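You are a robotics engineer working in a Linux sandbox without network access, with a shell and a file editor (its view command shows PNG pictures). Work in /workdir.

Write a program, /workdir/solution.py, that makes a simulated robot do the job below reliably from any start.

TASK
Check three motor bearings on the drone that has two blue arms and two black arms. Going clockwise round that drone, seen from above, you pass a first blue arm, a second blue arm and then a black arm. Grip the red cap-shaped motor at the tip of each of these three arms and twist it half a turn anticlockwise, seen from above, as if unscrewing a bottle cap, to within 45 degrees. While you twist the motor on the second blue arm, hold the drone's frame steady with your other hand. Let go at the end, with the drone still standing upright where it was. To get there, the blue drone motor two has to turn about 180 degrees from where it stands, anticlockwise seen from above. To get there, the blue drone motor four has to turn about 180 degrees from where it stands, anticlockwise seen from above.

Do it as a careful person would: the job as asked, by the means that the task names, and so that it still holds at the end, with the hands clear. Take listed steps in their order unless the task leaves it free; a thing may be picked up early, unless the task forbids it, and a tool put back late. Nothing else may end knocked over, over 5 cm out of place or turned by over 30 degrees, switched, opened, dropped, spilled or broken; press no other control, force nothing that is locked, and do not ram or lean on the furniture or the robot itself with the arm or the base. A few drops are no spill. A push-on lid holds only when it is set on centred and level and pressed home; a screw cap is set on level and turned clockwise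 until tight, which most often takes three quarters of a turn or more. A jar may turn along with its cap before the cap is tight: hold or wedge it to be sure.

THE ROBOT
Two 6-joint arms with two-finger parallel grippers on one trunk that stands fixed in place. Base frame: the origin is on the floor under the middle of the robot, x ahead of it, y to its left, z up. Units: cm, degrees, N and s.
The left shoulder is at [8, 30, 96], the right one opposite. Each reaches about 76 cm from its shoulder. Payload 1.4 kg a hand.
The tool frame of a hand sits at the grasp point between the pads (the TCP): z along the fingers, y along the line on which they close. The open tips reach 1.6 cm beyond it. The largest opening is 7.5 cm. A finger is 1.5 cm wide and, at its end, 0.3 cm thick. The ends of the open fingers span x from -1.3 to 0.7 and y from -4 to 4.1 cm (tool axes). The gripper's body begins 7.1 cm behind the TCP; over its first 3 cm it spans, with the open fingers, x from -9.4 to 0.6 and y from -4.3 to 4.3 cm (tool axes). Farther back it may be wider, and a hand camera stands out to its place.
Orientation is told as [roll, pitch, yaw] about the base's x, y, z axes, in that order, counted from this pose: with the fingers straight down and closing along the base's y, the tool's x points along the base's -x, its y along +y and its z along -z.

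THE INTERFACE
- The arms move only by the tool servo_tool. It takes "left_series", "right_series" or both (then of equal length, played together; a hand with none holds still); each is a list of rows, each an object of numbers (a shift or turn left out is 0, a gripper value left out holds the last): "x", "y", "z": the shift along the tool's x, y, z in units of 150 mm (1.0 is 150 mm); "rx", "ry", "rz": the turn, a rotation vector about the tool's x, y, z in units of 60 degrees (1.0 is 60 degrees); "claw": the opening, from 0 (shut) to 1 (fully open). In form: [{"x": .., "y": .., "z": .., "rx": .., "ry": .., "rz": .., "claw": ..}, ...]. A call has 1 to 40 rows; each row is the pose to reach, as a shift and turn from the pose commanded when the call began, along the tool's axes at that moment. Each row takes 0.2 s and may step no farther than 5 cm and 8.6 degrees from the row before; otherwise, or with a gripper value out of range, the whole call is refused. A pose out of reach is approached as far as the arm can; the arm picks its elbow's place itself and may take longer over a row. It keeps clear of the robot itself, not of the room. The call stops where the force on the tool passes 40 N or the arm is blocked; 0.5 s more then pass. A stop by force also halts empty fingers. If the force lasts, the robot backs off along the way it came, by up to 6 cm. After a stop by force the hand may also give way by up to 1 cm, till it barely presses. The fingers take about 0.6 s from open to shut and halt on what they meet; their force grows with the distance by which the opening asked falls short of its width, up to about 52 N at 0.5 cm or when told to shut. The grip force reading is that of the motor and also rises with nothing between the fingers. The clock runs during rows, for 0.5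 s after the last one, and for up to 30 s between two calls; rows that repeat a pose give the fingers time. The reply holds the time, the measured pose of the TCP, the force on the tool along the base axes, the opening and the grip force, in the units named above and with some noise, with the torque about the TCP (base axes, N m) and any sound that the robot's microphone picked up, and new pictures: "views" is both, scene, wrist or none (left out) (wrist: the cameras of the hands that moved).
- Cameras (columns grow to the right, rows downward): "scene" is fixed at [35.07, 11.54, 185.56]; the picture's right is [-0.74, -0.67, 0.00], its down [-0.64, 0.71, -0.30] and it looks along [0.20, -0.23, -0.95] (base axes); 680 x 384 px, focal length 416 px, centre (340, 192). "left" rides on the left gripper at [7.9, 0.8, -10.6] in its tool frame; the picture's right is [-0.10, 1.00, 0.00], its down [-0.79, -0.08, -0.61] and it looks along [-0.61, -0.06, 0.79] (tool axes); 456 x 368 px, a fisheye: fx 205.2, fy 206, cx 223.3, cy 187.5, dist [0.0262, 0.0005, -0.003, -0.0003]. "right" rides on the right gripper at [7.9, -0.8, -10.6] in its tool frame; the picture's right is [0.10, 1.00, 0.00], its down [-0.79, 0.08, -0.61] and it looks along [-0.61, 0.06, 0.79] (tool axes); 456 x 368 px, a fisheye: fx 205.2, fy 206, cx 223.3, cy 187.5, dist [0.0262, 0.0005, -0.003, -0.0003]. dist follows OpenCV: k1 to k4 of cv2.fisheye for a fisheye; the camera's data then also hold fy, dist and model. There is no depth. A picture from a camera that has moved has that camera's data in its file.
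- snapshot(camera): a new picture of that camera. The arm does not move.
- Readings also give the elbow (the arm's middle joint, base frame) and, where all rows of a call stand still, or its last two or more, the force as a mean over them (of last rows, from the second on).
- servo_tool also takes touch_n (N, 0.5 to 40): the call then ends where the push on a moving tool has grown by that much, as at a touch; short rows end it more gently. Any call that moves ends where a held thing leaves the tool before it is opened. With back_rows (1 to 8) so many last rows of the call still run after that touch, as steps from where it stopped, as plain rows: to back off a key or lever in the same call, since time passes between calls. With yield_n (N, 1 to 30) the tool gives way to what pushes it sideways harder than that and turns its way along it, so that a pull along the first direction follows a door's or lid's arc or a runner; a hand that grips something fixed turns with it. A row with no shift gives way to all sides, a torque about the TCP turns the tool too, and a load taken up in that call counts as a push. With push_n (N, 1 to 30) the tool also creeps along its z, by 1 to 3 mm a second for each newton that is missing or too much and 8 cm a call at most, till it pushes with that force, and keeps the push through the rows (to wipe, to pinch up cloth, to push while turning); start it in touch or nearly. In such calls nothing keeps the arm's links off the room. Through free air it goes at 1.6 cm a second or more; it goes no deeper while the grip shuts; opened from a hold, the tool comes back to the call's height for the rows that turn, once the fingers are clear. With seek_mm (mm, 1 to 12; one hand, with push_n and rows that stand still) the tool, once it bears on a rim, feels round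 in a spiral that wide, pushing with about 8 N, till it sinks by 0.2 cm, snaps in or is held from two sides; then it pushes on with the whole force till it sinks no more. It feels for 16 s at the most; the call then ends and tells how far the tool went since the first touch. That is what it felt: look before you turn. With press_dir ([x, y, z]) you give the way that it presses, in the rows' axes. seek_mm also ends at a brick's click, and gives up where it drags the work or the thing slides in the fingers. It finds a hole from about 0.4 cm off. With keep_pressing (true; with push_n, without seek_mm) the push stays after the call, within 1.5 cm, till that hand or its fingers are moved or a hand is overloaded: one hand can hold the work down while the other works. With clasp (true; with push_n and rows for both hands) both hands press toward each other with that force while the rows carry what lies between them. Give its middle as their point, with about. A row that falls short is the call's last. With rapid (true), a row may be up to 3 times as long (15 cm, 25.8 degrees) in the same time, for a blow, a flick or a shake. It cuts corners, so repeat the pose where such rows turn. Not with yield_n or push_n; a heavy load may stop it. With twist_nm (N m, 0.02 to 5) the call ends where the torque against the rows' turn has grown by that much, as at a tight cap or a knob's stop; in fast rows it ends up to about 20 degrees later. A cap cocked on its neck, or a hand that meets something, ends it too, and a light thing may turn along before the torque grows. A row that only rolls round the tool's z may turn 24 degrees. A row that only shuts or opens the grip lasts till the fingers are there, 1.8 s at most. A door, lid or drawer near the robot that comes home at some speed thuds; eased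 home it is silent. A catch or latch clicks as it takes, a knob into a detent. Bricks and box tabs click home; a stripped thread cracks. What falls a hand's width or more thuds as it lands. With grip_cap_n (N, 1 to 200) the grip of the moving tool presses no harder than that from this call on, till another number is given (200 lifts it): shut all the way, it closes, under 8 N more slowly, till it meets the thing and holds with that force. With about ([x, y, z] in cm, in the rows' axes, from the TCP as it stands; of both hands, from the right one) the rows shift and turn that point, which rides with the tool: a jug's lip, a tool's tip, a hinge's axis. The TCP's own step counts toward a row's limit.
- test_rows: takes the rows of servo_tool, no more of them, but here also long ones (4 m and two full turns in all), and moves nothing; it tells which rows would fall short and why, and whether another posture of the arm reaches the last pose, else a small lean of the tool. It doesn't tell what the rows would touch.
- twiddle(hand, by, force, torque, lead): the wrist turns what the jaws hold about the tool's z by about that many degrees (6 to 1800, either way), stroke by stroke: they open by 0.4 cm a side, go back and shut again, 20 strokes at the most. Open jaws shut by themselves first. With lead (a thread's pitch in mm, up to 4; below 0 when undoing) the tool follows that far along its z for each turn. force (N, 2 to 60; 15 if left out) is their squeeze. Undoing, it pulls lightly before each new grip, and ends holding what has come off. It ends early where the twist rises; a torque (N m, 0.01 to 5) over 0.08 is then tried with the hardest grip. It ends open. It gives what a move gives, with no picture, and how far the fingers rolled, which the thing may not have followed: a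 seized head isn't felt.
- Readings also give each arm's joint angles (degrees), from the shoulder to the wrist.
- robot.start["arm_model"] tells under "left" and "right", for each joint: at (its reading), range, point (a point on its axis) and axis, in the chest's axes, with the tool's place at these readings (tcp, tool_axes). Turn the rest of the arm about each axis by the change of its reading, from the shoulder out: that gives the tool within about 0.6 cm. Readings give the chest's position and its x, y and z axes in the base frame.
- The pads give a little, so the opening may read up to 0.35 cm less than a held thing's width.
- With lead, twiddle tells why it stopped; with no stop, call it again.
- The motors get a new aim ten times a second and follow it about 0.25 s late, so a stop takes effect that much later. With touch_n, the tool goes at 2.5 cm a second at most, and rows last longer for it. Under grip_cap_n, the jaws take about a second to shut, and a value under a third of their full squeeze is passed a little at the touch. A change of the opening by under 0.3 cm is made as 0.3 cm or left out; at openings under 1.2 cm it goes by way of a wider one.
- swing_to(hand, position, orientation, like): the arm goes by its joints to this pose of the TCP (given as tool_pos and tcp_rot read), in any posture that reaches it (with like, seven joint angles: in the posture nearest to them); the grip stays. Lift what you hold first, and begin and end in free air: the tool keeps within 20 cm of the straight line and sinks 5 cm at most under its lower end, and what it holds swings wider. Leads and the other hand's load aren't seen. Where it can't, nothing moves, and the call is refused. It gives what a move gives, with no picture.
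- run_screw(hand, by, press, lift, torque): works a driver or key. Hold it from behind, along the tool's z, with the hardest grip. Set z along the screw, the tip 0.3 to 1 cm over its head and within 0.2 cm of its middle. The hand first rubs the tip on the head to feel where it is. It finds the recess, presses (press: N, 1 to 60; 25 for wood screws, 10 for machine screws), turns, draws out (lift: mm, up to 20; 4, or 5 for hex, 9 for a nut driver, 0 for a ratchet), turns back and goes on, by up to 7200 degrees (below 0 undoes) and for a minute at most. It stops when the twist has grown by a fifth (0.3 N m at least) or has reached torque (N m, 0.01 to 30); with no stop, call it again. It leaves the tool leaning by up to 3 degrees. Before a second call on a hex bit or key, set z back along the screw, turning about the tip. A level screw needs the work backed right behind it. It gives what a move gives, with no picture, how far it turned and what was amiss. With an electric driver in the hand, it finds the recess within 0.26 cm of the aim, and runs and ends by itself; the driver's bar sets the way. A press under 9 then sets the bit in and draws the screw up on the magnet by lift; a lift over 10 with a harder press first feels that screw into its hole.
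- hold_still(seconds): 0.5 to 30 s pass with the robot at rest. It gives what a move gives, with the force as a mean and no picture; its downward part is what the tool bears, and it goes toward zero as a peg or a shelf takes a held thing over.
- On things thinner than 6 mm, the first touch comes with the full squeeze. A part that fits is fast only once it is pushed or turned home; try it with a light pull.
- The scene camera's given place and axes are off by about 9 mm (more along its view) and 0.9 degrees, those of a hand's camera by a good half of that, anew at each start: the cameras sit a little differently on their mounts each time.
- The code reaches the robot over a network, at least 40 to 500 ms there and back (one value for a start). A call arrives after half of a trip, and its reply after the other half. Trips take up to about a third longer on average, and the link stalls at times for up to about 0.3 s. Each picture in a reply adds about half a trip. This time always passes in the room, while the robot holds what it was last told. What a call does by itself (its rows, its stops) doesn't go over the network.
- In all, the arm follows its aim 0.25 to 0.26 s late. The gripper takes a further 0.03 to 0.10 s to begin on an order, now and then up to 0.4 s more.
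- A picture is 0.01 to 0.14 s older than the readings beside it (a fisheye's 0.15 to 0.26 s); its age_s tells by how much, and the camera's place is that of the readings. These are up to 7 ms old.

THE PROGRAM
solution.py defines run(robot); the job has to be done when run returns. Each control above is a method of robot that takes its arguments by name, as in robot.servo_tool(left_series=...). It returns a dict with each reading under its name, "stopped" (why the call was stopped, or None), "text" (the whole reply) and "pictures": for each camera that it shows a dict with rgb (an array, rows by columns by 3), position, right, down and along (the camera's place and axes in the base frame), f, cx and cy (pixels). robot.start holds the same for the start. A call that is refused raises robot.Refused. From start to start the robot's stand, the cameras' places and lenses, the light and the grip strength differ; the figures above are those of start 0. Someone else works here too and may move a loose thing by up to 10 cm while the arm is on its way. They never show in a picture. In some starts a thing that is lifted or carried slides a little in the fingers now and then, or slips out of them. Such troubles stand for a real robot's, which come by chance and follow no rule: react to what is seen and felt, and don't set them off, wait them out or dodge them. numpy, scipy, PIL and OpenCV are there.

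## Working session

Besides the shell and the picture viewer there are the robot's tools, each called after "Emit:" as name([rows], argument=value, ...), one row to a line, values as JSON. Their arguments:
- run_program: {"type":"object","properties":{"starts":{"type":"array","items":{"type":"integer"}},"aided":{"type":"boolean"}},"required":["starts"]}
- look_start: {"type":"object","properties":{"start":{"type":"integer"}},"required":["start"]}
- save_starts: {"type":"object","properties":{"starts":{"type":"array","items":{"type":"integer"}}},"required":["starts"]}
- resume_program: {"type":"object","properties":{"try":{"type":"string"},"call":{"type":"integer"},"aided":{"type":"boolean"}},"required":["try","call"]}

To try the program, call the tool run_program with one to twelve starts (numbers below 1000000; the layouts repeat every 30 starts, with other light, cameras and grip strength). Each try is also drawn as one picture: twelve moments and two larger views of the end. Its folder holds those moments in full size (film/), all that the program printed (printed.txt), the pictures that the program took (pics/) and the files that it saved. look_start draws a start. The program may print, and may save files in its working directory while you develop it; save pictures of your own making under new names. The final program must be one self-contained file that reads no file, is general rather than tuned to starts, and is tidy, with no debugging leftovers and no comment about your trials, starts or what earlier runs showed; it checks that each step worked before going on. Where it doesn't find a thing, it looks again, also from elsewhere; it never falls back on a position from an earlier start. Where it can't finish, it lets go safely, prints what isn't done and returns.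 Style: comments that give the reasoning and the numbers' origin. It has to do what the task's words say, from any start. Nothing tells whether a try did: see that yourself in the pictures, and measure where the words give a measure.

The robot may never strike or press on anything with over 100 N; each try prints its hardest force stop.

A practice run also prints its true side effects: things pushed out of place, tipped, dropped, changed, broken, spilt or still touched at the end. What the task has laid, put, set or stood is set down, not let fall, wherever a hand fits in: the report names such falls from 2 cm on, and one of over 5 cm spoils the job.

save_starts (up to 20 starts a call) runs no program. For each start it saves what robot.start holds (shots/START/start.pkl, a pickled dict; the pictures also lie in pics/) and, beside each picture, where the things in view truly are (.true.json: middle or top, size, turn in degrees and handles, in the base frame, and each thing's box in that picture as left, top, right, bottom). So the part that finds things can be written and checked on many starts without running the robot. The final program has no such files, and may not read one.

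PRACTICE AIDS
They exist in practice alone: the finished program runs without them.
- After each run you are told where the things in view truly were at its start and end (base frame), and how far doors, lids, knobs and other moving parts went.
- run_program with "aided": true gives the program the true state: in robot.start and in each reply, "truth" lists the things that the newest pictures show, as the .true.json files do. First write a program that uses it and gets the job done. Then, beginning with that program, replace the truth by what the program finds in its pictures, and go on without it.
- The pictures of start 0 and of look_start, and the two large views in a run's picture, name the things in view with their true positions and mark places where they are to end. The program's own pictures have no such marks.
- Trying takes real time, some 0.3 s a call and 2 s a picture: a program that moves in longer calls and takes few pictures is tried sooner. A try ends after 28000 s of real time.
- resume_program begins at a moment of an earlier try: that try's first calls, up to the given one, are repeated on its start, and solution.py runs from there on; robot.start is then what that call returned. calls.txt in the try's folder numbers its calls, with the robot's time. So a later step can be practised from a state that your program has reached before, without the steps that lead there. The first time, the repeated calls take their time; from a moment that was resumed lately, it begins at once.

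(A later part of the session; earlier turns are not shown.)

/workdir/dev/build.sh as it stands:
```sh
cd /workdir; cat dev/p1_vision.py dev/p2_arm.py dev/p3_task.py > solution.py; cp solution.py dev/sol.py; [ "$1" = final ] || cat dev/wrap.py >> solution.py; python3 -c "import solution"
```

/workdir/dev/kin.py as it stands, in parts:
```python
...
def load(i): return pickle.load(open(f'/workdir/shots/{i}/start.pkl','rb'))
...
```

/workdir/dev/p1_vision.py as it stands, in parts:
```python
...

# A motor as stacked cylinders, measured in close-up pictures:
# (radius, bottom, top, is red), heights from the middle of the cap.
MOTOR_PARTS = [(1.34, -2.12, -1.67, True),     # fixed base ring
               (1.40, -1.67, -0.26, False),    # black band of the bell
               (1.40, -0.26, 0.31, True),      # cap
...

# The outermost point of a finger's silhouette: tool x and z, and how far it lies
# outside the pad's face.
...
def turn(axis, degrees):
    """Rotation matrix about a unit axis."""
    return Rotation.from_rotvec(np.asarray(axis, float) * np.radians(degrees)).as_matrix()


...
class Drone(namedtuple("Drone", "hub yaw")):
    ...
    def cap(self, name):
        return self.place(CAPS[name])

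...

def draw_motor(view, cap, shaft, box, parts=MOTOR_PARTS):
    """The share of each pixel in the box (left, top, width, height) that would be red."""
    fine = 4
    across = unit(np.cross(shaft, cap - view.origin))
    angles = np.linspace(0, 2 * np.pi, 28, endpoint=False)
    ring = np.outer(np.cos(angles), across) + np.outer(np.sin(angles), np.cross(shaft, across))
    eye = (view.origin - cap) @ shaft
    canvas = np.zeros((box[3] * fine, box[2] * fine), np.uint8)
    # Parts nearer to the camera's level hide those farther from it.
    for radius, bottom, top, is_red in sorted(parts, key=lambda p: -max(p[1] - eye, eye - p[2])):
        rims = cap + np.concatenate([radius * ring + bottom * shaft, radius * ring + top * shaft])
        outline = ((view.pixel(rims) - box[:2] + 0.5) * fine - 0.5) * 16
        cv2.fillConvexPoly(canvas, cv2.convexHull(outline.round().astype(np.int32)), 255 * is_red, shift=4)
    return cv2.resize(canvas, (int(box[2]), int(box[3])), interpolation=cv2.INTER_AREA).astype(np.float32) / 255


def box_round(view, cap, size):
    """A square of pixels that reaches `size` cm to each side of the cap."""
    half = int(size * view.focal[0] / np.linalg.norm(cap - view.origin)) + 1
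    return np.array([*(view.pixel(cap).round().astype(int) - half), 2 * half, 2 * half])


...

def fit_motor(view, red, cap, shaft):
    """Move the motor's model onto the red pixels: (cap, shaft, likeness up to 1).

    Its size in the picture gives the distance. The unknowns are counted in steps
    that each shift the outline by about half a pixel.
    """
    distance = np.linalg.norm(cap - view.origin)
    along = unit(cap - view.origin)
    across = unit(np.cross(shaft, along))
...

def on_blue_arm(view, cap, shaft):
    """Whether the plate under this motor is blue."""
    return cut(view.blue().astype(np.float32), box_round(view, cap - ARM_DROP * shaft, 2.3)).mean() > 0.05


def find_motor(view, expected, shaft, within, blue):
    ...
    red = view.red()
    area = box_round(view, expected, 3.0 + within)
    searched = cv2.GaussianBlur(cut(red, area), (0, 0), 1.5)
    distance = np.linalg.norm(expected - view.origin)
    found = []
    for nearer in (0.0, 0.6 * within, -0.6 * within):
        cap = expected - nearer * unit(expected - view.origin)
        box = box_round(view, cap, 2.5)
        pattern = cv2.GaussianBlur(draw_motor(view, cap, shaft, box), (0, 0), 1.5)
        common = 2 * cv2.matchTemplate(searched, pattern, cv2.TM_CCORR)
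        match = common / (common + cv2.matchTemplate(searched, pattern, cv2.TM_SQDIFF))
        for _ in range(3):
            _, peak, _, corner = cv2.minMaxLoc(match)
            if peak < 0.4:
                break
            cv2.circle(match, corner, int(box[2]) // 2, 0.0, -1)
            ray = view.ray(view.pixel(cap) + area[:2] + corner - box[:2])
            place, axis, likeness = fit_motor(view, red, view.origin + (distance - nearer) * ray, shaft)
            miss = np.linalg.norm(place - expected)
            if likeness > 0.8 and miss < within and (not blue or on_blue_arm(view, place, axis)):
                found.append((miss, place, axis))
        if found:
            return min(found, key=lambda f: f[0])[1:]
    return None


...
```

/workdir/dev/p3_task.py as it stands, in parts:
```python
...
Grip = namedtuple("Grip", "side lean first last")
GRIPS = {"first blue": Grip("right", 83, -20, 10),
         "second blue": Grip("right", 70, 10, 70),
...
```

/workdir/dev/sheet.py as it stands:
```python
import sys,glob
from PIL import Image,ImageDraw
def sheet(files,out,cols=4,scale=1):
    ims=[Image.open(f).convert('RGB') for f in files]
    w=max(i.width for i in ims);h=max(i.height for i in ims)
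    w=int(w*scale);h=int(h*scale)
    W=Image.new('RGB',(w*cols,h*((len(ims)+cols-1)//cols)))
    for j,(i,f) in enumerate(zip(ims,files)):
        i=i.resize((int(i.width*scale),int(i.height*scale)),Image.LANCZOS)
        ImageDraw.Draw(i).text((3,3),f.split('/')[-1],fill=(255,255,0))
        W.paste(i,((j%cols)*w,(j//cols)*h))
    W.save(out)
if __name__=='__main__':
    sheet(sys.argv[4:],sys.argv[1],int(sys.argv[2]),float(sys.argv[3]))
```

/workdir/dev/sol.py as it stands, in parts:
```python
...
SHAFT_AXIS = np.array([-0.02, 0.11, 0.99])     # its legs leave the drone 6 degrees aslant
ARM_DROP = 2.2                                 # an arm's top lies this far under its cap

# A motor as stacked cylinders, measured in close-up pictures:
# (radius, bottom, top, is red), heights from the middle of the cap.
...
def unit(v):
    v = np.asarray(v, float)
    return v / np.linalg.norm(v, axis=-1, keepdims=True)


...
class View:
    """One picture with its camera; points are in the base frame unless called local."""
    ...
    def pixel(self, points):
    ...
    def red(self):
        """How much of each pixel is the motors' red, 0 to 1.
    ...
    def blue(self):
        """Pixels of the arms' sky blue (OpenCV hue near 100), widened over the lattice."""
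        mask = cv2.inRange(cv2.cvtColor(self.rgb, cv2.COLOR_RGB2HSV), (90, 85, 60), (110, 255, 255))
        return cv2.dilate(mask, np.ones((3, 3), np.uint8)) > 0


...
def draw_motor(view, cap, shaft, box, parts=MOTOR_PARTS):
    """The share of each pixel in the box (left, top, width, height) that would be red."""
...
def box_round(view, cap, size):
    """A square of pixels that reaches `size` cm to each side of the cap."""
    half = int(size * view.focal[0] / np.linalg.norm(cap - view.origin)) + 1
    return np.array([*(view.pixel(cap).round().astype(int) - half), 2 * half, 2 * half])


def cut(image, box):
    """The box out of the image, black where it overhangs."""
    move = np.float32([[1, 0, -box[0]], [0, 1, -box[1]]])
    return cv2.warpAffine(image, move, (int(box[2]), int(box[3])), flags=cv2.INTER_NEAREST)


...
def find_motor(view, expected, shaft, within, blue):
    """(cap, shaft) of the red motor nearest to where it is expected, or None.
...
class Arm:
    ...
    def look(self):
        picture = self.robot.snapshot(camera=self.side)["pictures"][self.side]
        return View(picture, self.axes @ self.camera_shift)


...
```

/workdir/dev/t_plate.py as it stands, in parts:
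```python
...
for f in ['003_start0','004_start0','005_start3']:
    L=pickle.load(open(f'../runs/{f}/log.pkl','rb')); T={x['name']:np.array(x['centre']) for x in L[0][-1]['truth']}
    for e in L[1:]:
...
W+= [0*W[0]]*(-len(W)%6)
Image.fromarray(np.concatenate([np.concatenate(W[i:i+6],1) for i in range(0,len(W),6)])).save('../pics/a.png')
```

View /workdir/pics/a.png

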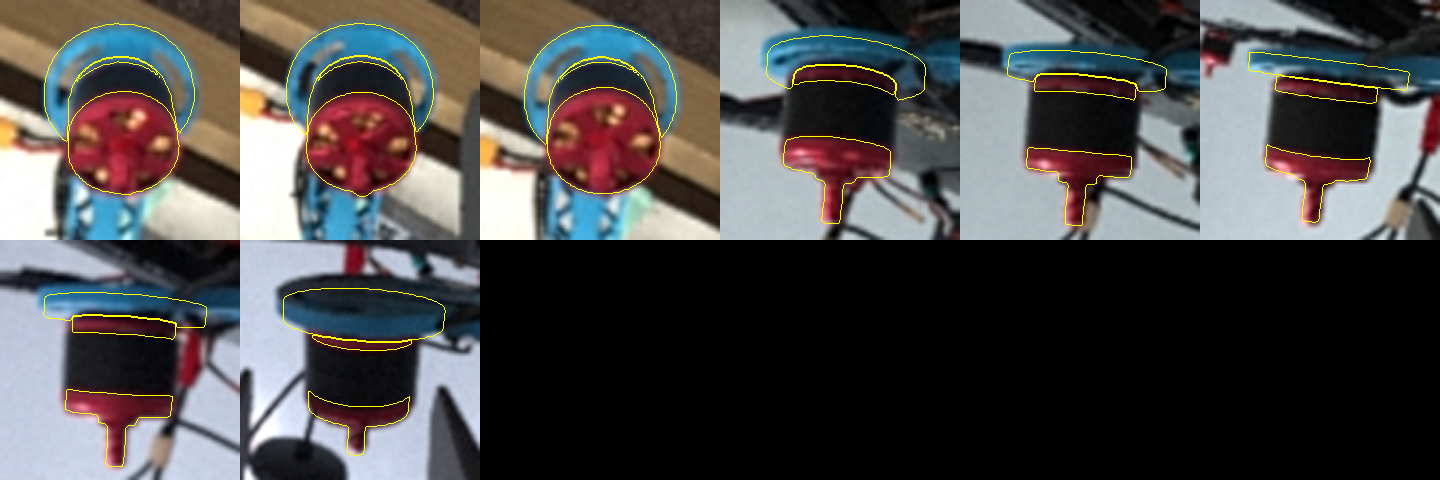

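```bash
cd /workdir; python3 - <<'EOF'
s=open('dev/p1_vision.py').read()
s=s.replace('''MOTOR_PARTS = [(1.34, -2.12, -1.67, True),     # fixed base ring
''','''MOTOR_PARTS = [(2.15, -2.70, -2.12, False),    # plate at the arm's tip
               (1.34, -2.12, -1.67, True),     # fixed base ring
''')
open('dev/p1_vision.py','w').write(s)
s=open('dev/p3_task.py').read()
s=s.replace('Grip("right", 83, -20, 10)','Grip("right", 80, -22, 8)')
open('dev/p3_task.py','w').write(s)
EOF
sh dev/build.sh
```

```text
(no output)
```

Emit:
run_program(starts=[3], aided=true)

```text
start 3: the program crashed; ended at 19 s after 13 calls; force stops 0; side effects: none; picture: runs/006_start3/film.png
truly, at the start (base frame, cm): blue-armed drone middle [64.4, -2.8, 88.0], turned -90.0 degrees; blue drone motor one middle [41.7, -10.1, 90.8], turned to -0.0 degrees (shut 0.0, open 360.0); blue drone motor two middle [56.0, 16.2, 88.2], turned to 0.0 degrees (shut 0.0, open 360.0); blue drone motor four middle [72.7, -21.4, 92.7], turned to -0.0 degrees (shut 0.0, open 360.0); long usb cable middle [54.8, 33.1, 77.9]; two-pin plug middle [55.0, -32.7, 76.7], turned -86.0 degrees; adapter cord middle [55.0, -24.4, 76.6]; small battery red lead middle [56.5, 31.4, 76.4]; small battery black lead middle [56.9, 31.3, 76.5]; short usb cable middle [57.8, 32.3, 77.5]; green-label battery middle [59.8, 25.2, 77.5], turned 168.0 degrees; slim battery middle [56.6, 17.9, 77.7], turned 168.0 degrees; small battery plug middle [60.5, 32.8, 76.4], turned -96.0 degrees; big battery middle [59.5, 20.6, 77.8], turned 162.0 degrees; short cable small plug middle [54.0, 45.9, 76.3], turned 0.0 degrees; small battery middle [61.7, 28.7, 77.0], turned 174.0 degrees
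truly, at the end (base frame, cm): blue-armed drone middle [64.4, -2.8, 88.0], turned -90.0 degrees; blue drone motor one middle [41.7, -10.1, 90.8], turned to -0.0 degrees (shut 0.0, open 360.0); blue drone motor two middle [56.0, 16.2, 88.2], turned to 0.0 degrees (shut 0.0, open 360.0); blue drone motor four middle [72.7, -21.4, 92.7], turned to -0.0 degrees (shut 0.0, open 360.0); skid drone motor three middle [65.9, -28.2, 90.1], turned to 0.0 degrees (shut 0.0, open 360.0); skid drone middle [85.9, -16.5, 90.2], turned -90.0 degrees; mains adapter middle [63.4, -28.2, 77.5], turned 136.0 degrees; adapter lead middle [80.7, -38.6, 76.4]; adapter cord middle [55.0, -24.4, 76.6]; skid drone motor one middle [71.8, 4.7, 95.3], turned to 0.0 degrees (shut 0.0, open 360.0); two-pin plug middle [55.0, -32.7, 76.7], turned -86.0 degrees; black drone motor two middle [91.4, 0.3, 91.7], turned to -0.0 degrees (shut 0.0, open 360.0); barrel plug middle [90.4, -35.7, 76.4], turned 106.0 degrees; black-nut propeller middle [91.4, 0.3, 93.9], turned -90.0 degrees; black pigtail lead middle [59.7, -3.8, 76.2]; grey battery red lead middle [54.4, -7.5, 76.6]
truly, parts that move: blue drone motor one turns from 0 (shut) to 360 (open) degrees: -0 at the start, -0 to -0 on the way, -0 at the end; blue drone motor two turns from 0 (shut) to 360 (open) degrees: 0 at the start, 0 to 0 on the way, 0 at the end; blue drone motor four turns from 0 (shut) to 360 (open) degrees: -0 at the start, -0 to -0 on the way, -0 at the end; skid drone motor three turns from 0 (shut) to 360 (open) degrees: 0 at the start, 0 to 0 on the way, 0 at the end; printer power key slides from 0 (shut) to 2 (open) mm: -0 at the start, -0 to -0 on the way, -0 at the end; black drone motor one turns from 0 (shut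) to 360 (open) degrees: -0 at the start, -0 to -0 on the way, -0 at the end; skid drone motor one turns from 0 (shut) to 360 (open) degrees: 0 at the start, 0 to 0 on the way, 0 at the end; black drone motor two turns from 0 (shut) to 360 (open) degrees: -0 at the start, -0 to -0 on the way, -0 at the end
      TRUE 1 ([64.4, -2.8, 88.0], -90.0, 0) [('one', [41.7, -10.1, 90.8], -0.0), ('two', [56.0, 16.2, 88.2], 0.0), ('four', [72.7, -21.4, 92.7], -0.0)]
calib left [ 0.33  0.15 -0.71]
calib right [ 0.27  0.19 -0.15]
  sight first blue [ 74.32 -21.31  93.75] [3.03 0.94 1.49] axis [-0.84 -2.84  1.85] in tool [ 1.7  2.4 15.7]
  sight first blue [ 74.33 -22.13  94.19] [ 0.01 -0.82  0.44] axis [ 0.42 -2.17 -1.53] in tool [ 2.62 -0.42  5.89]
  sight first blue [ 73.82 -21.59  94.56] [-0.51  0.55  0.37] axis [ 0.39 -4.51 -2.09] in tool [0.33 0.58 0.95]
Traceback (most recent call last):
  File "solution.py", line 574, in run
    try: _run(spy)
         ~~~~^^^^^
  File "solution.py", line 551, in run
    twist(arms[grip.side], name, drone)
    ~~~~~^^^^^^^^^^^^^^^^^^^^^^^^^^^^^^
  File "solution.py", line 527, in twist
    cap = sight(arm, name, end_cap, shaft, 2.0)
  File "solution.py", line 491, in sight
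    raise Trouble(f"the {arm.side} hand does not see the motor on the {name} arm")
<run_path>.Trouble: the right hand does not see the motor on the first blue arm
```

```bash
cd /workdir; python3 dev/sheet.py pics/a.png 2 2 $(ls runs/006_start3/pics/*.png | tail -2)
```

```text
(no output)
```

View /workdir/pics/a.png

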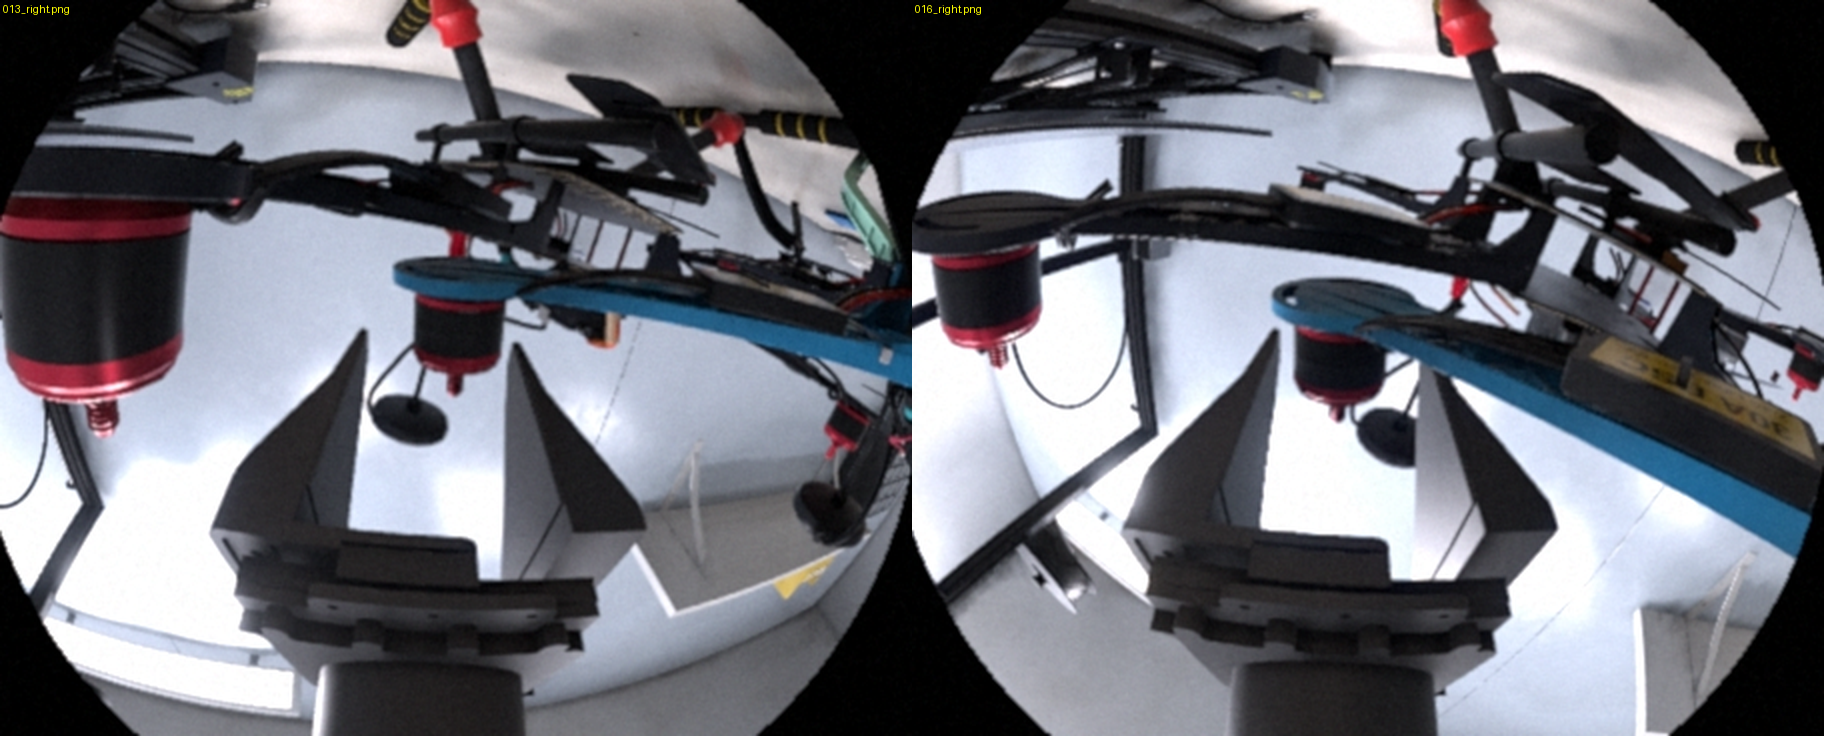

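```bash
cd /workdir/dev; cat > t_f3.py <<'EOF'
import pickle,sol
from sol import *
from PIL import Image
np.set_printoptions(precision=2,suppress=True,linewidth=200)
L=pickle.load(open(f'../runs/006_start3/log.pkl','rb'))
W=[]
for e in [e for e in L if e[0]=='snapshot'][-4:]:
    v=View(e[2]['pictures']['right']); m=np.array([73.8,-21.7,94.4])
    of=fit_motor; log=[]
    def ff(*a):
        r=of(*a); log.append(r); return r
    sol.fit_motor=ff; sol.find_motor(v,m,unit(SHAFT_AXIS),2,True); x=log[0]; print([(r[0],r[2]) for r in log], cut(v.blue().astype(np.float32), box_round(v, x[0] - ARM_DROP * x[1], 2.3)).mean())
    box=box_round(v,x[0]-x[1],3.2); a=draw_motor(v,*x[:2],box); o=cut(v.red(),box)
    im=cv2.resize(np.r_[cut(v.rgb,box),(np.dstack([o,a,a])*255).astype(np.uint8)],(400,800),interpolation=cv2.INTER_NEAREST)
    W.append(im)
Image.fromarray(np.concatenate(W,1)).save('../pics/a.png')
u,vv=v.pixel(x[0]).round().astype(int); print(v.rgb[vv-8:vv+30:2,u].tolist()); print(v.rgb[vv+10,u-26:u+26:2].tolist())
EOF
python3 t_f3.py
```

```text
[(array([ 74.84, -21.55,  93.89]), np.float32(0.85930556))] 0.3399654
[(array([ 74.61, -22.33,  94.44]), np.float32(0.95457953)), (array([ 74.27, -20.5 ,  92.06]), np.float32(0.57686675))] 0.19855967
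[(array([ 74.03, -21.72,  94.81]), np.float32(0.9221991))] 0.16428572
[(array([ 74.15, -22.29,  95.24]), np.float32(0.7896656)), (array([ 74.09, -22.28,  95.21]), np.float32(0.7868724)), (array([ 74.13, -22.28,  95.23]), np.float32(0.7848892))] 0.27489796
[[12, 13, 20], [10, 12, 16], [11, 14, 20], [15, 16, 21], [15, 17, 23], [14, 16, 23], [15, 15, 24], [25, 13, 25], [52, 20, 31], [56, 15, 28], [83, 38, 51], [64, 24, 39], [68, 33, 47], [60, 29, 44], [45, 18, 32], [120, 98, 112], [250, 245, 254], [255, 255, 255], [255, 255, 255]]
[[245, 255, 255], [242, 251, 252], [242, 253, 254], [248, 255, 255], [230, 232, 244], [170, 157, 169], [164, 132, 146], [174, 132, 146], [159, 124, 136], [132, 89, 101], [91, 37, 52], [70, 20, 34], [62, 19, 33], [56, 15, 28], [60, 17, 30], [58, 15, 28], [60, 17, 30], [60, 18, 31], [55, 15, 28], [65, 32, 44], [68, 41, 54], [65, 50, 63], [147, 146, 155], [245, 246, 254], [255, 255, 255], [255, 255, 255]]
```

View /workdir/pics/a.png

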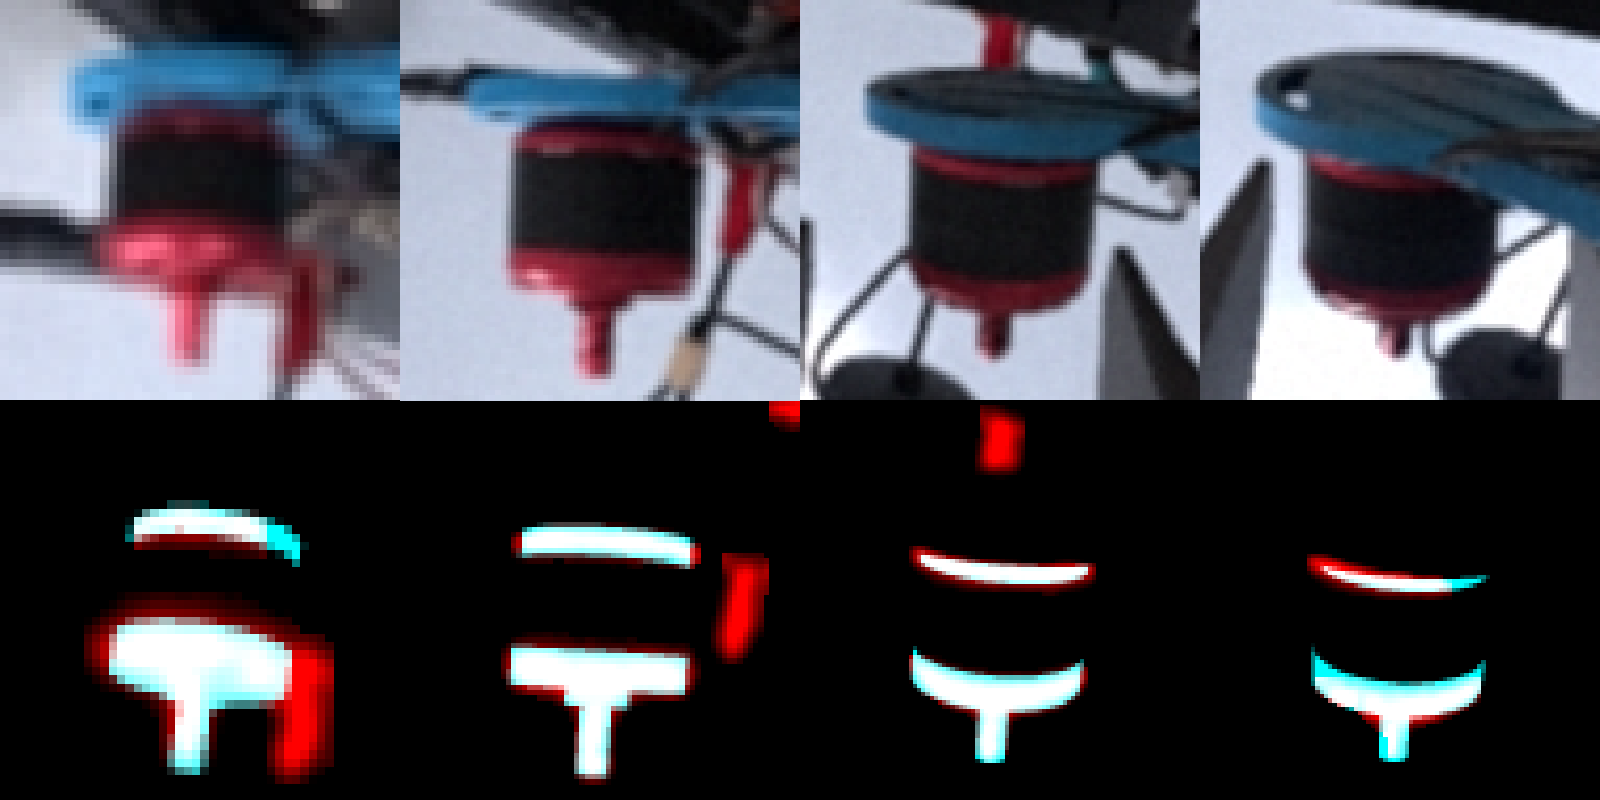

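```bash
cd /workdir; python3 - <<'EOF'
s=open('dev/p1_vision.py').read()
a=s.index('def draw_motor('); b=s.index('def box_round(')
s=s[:a]+'''def draw_motor(view, cap, shaft, box):
    """The motor's model in the box (left, top, width, height) of a picture.

    Gives three layers: the share of each pixel that is red, that is motor, and that
    cannot be foretold.
    """
    fine = 4
    across = unit(np.cross(shaft, cap - view.origin))
    angles = np.linspace(0, 2 * np.pi, 28, endpoint=False)
    ring = np.outer(np.cos(angles), across) + np.outer(np.sin(angles), np.cross(shaft, across))
    eye = (view.origin - cap) @ shaft
    canvas = np.zeros((box[3] * fine, box[2] * fine, 3), np.uint8)
    # Parts nearer to the camera's level hide those farther from it.
    for radius, bottom, top, paint in sorted(MOTOR_PARTS, key=lambda p: -max(p[1] - eye, eye - p[2])):
        rims = cap + np.concatenate([radius * ring + bottom * shaft, radius * ring + top * shaft])
        outline = ((view.pixel(rims) - box[:2] + 0.5) * fine - 0.5) * 16
        cv2.fillConvexPoly(canvas, cv2.convexHull(outline.round().astype(np.int32)), paint, shift=4)
    return cv2.resize(canvas.astype(np.float32), (int(box[2]), int(box[3])), interpolation=cv2.INTER_AREA)


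'''+s[b:]
a=s.index('def fit_motor('); b=s.index('def on_blue_arm(')
s=s[:a]+'''def motor_evidence(view, red, drawn, box, margin):
    """What the picture says of the model's first two layers, and how much each pixel counts.

    Red counts on the motor and `margin` pixels round it. The outline counts where the
    background is lighter than the motor, whose red and black both have little green.
    """
    round_it = np.ones((2 * margin + 1,) * 2, np.uint8)
    near = cv2.dilate(drawn[..., 1], round_it)
    in_picture = cut(np.ones_like(red), box)
    green = cut(view.rgb[..., 1], box).astype(np.float32)
    light, dark = cv2.dilate(green, round_it), cv2.erode(green, round_it)
    solid = np.clip((light - green) / np.maximum(light - dark, 1), 0, 1)
    on_outline = (near - cv2.erode(drawn[..., 1], round_it)) * (1 - cv2.dilate(drawn[..., 2], round_it))
    background = cv2.dilate(green * (drawn[..., 1] == 0), round_it)
    contrast = np.clip((background - dark - 40) / 60, 0, 1)
    weight = np.dstack([near * (1 - drawn[..., 2]), on_outline * contrast]) * in_picture[..., None]
    return np.dstack([cut(red, box), solid]), weight


def fit_motor(view, red, cap, shaft):
    """Move the motor's model onto the picture: (cap, shaft, likeness up to 1).

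    Its size in the picture gives the distance. The unknowns are counted in steps
    that each shift the outline by about half a pixel.
    """
    distance = np.linalg.norm(cap - view.origin)
    along = unit(cap - view.origin)
    across = unit(np.cross(shaft, along))
    steps = np.array([across, np.cross(along, across), 10 * along]) * distance * 0.5 / view.focal[0]
    box = box_round(view, cap, 3.6)

    def posed(x):
        return cap + x[:3] @ steps, turn(along, 1.5 * x[3]) @ turn(across, 1.5 * x[4]) @ shaft

    def misfit(x):
        error = (draw_motor(view, *posed(x), box)[..., :2] - seen) * weight
        return cv2.GaussianBlur(error, (0, 0), margin / 2).ravel()

    x = np.zeros(5)
    prior = np.diag([0, 0, 0, 0.05, 0.3])      # the readings give the shaft to a few degrees
    for margin in (4, 3, 2, 2):
        seen, weight = motor_evidence(view, red, draw_motor(view, *posed(x), box), box, margin)
        slopes = np.array([(misfit(x + e) - misfit(x - e)) / 2 for e in np.eye(5)]).T
        for _ in range(3):
            step = np.linalg.solve(slopes.T @ slopes + prior + 0.01 * np.eye(5), slopes.T @ misfit(x) + prior @ x)
            x -= np.clip(step, -3, 3)
    drawn, seen, weight = draw_motor(view, *posed(x), box)[..., 0], seen[..., 0], weight[..., 0]
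    likeness = 2 * (drawn * seen * weight).sum() / (((drawn ** 2 + seen ** 2) * weight).sum() + 1e-6)
    return (*posed(x), likeness)


'''+s[b:]
s=s.replace("draw_motor(view, cap, shaft, box), (0, 0), 1.5)","draw_motor(view, cap, shaft, box)[..., 0], (0, 0), 1.5)")
s=s.replace("likeness > 0.8","likeness > 0.7")
a=s.index('# A motor as stacked'); b=s.index('# The outermost point')
s=s[:a]+'''# A motor as stacked cylinders, measured in close-up pictures: (radius, bottom, top,
# paint), heights from the middle of the cap. A paint is (red, motor, not foretold).
RED, BLACK, RED_WITH_HOLES, PLATE = (1, 1, 0), (0, 1, 0), (1, 1, 1), (0, 0, 1)
MOTOR_PARTS = [(2.15, -2.70, -2.12, PLATE),    # the arm's tip
               (1.34, -2.12, -1.67, RED),      # fixed base ring
               (1.40, -1.67, -0.26, BLACK),    # band of the bell
               (1.40, -0.26, 0.31, RED),       # cap
               (1.15, 0.31, 0.32, RED_WITH_HOLES),
               (0.51, 0.32, 0.61, RED),        # nut
               (0.24, 0.61, 1.74, RED)]        # shaft

'''+s[b:]
open('dev/p1_vision.py','w').write(s)
EOF
sh dev/build.sh; cd dev; cat > t_dims.py <<'EOF'
import pickle,sol,sys,glob
from sol import *
from PIL import Image
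np.set_printoptions(precision=2,suppress=True,linewidth=200)
V=[]
for f in sys.argv[1:]:
    L=pickle.load(open(f'../runs/{f}/log.pkl','rb')); T={x['name']:np.array(x['centre']) for x in L[0][-1]['truth']}
    for e in L[1:]:
        if e[0]=='claw': continue
        for h,c in e[-1]['pictures'].items():
            v=View(c)
            for n in ('one','two','four'):
                m=T['blue drone motor '+n]; uv=v.pixel(m); d=np.linalg.norm(m-v.origin)
                if d<18 and 40<uv[1]<220 and 60<uv[0]<255:
                    x=find_motor(v,m,unit(SHAFT_AXIS),4,n!='two')
                    if x is None: print('none',f,n)
                    else: V.append([v,v.red(),x,m])
P=[list(p) for p in MOTOR_PARTS]
def setd(d):
    sol.MOTOR_PARTS[:]=[(2.15,-2.7,d[0],PLATE),(d[1],d[0],d[2],RED),(1.4,d[2],d[3],BLACK),(d[4],d[3],0.31,RED),(1.15,.31,.32,RED_WITH_HOLES),(d[5],.32,d[6],RED),(d[7],d[6],d[8],RED)]
d=np.array([P[1][1],P[1][0],P[1][2],P[2][2],P[3][0],P[5][0],P[5][2],P[6][0],P[6][2]])
for it in range(5):
    ev=[]
    for v,red,x,m in V:
        box=box_round(v,x[0],3.6); ev.append((box,*motor_evidence(v,red,draw_motor(v,*x,box),box,2)))
    def f(d):
        setd(d); return np.concatenate([cv2.GaussianBlur((draw_motor(v,*x,box)[...,:2]-s)*w,(0,0),1).ravel() for (v,_,x,_),(box,s,w) in zip(V,ev)])
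    Jm=np.array([(f(d+e)-f(d-e))/0.06 for e in np.eye(9)*.03]).T; d=d-np.linalg.solve(Jm.T@Jm+np.eye(9),Jm.T@f(d)); setd(d); print(d)
    for e in V: r=fit_motor(e[0],e[1],*e[2]); e[2]=r[:2]
W=[]
for v,red,x,m in V[::max(1,len(V)//21)][:21]:
    print(x[0]-m,round(float(fit_motor(v,red,*x)[2]),2),end=' | ')
    box=box_round(v,x[0]-x[1]*.5,2.8); a=draw_motor(v,*x,box)
    im=cv2.resize(cut(v.rgb,box),(240,240),interpolation=cv2.INTER_CUBIC)
    for mm in (a[...,0],a[...,1]):
        cs,_=cv2.findContours((cv2.resize(mm,(240,240))>.5).astype(np.uint8),cv2.RETR_LIST,cv2.CHAIN_APPROX_NONE); cv2.drawContours(im,cs,-1,(255,255,0),1)
    W.append(im)
W+= [0*W[0]]*(-len(W)%7)
Image.fromarray(np.concatenate([np.concatenate(W[i:i+7],1) for i in range(0,len(W),7)])).save('../pics/a.png')
EOF
python3 t_dims.py 003_start0 004_start0 004_start1 004_start2 005_start3 006_start3
```

```text
[-2.06  1.33 -1.66 -0.26  1.41  0.5   0.62  0.24  1.71]
[-2.03  1.32 -1.65 -0.26  1.41  0.5   0.62  0.25  1.69]
[-2.02  1.31 -1.64 -0.26  1.41  0.5   0.62  0.25  1.68]
[-2.    1.31 -1.63 -0.25  1.41  0.5   0.62  0.25  1.67]
[-1.99  1.3  -1.62 -0.25  1.41  0.5   0.62  0.25  1.67]
[0.   0.84 0.44] 0.9 | [-0.14  0.72  0.22] 0.92 | [-0.07  0.82  0.09] 0.93 | [0.92 0.27 2.24] 0.95 | [0.83 0.19 2.2 ] 0.96 | [ 0.75 -0.09  1.98] 0.96 | [ 1.02 -0.04  1.15] 0.96 | [0.29 0.29 0.91] 0.96 | [0.7  0.51 1.35] 0.97 | [0.27 0.29 0.9 ] 0.96 | [0.71 0.51 1.37] 0.97 | [0.5  0.86 0.69] 0.97 | [0.52 0.83 0.66] 0.97 | [ 0.08  0.47 -0.98] 0.95 | [ 0.13  0.27 -1.32] 0.97 | [-0.01  0.4  -0.9 ] 0.95 | [ 0.13  0.27 -1.34] 0.97 | [ 0.27 -1.22  0.97] 0.97 | [ 0.12 -0.71  1.55] 0.97 | [ 0.33 -1.2   0.92] 0.97 | [ 0.08 -0.77  1.53] 0.97 | 
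```

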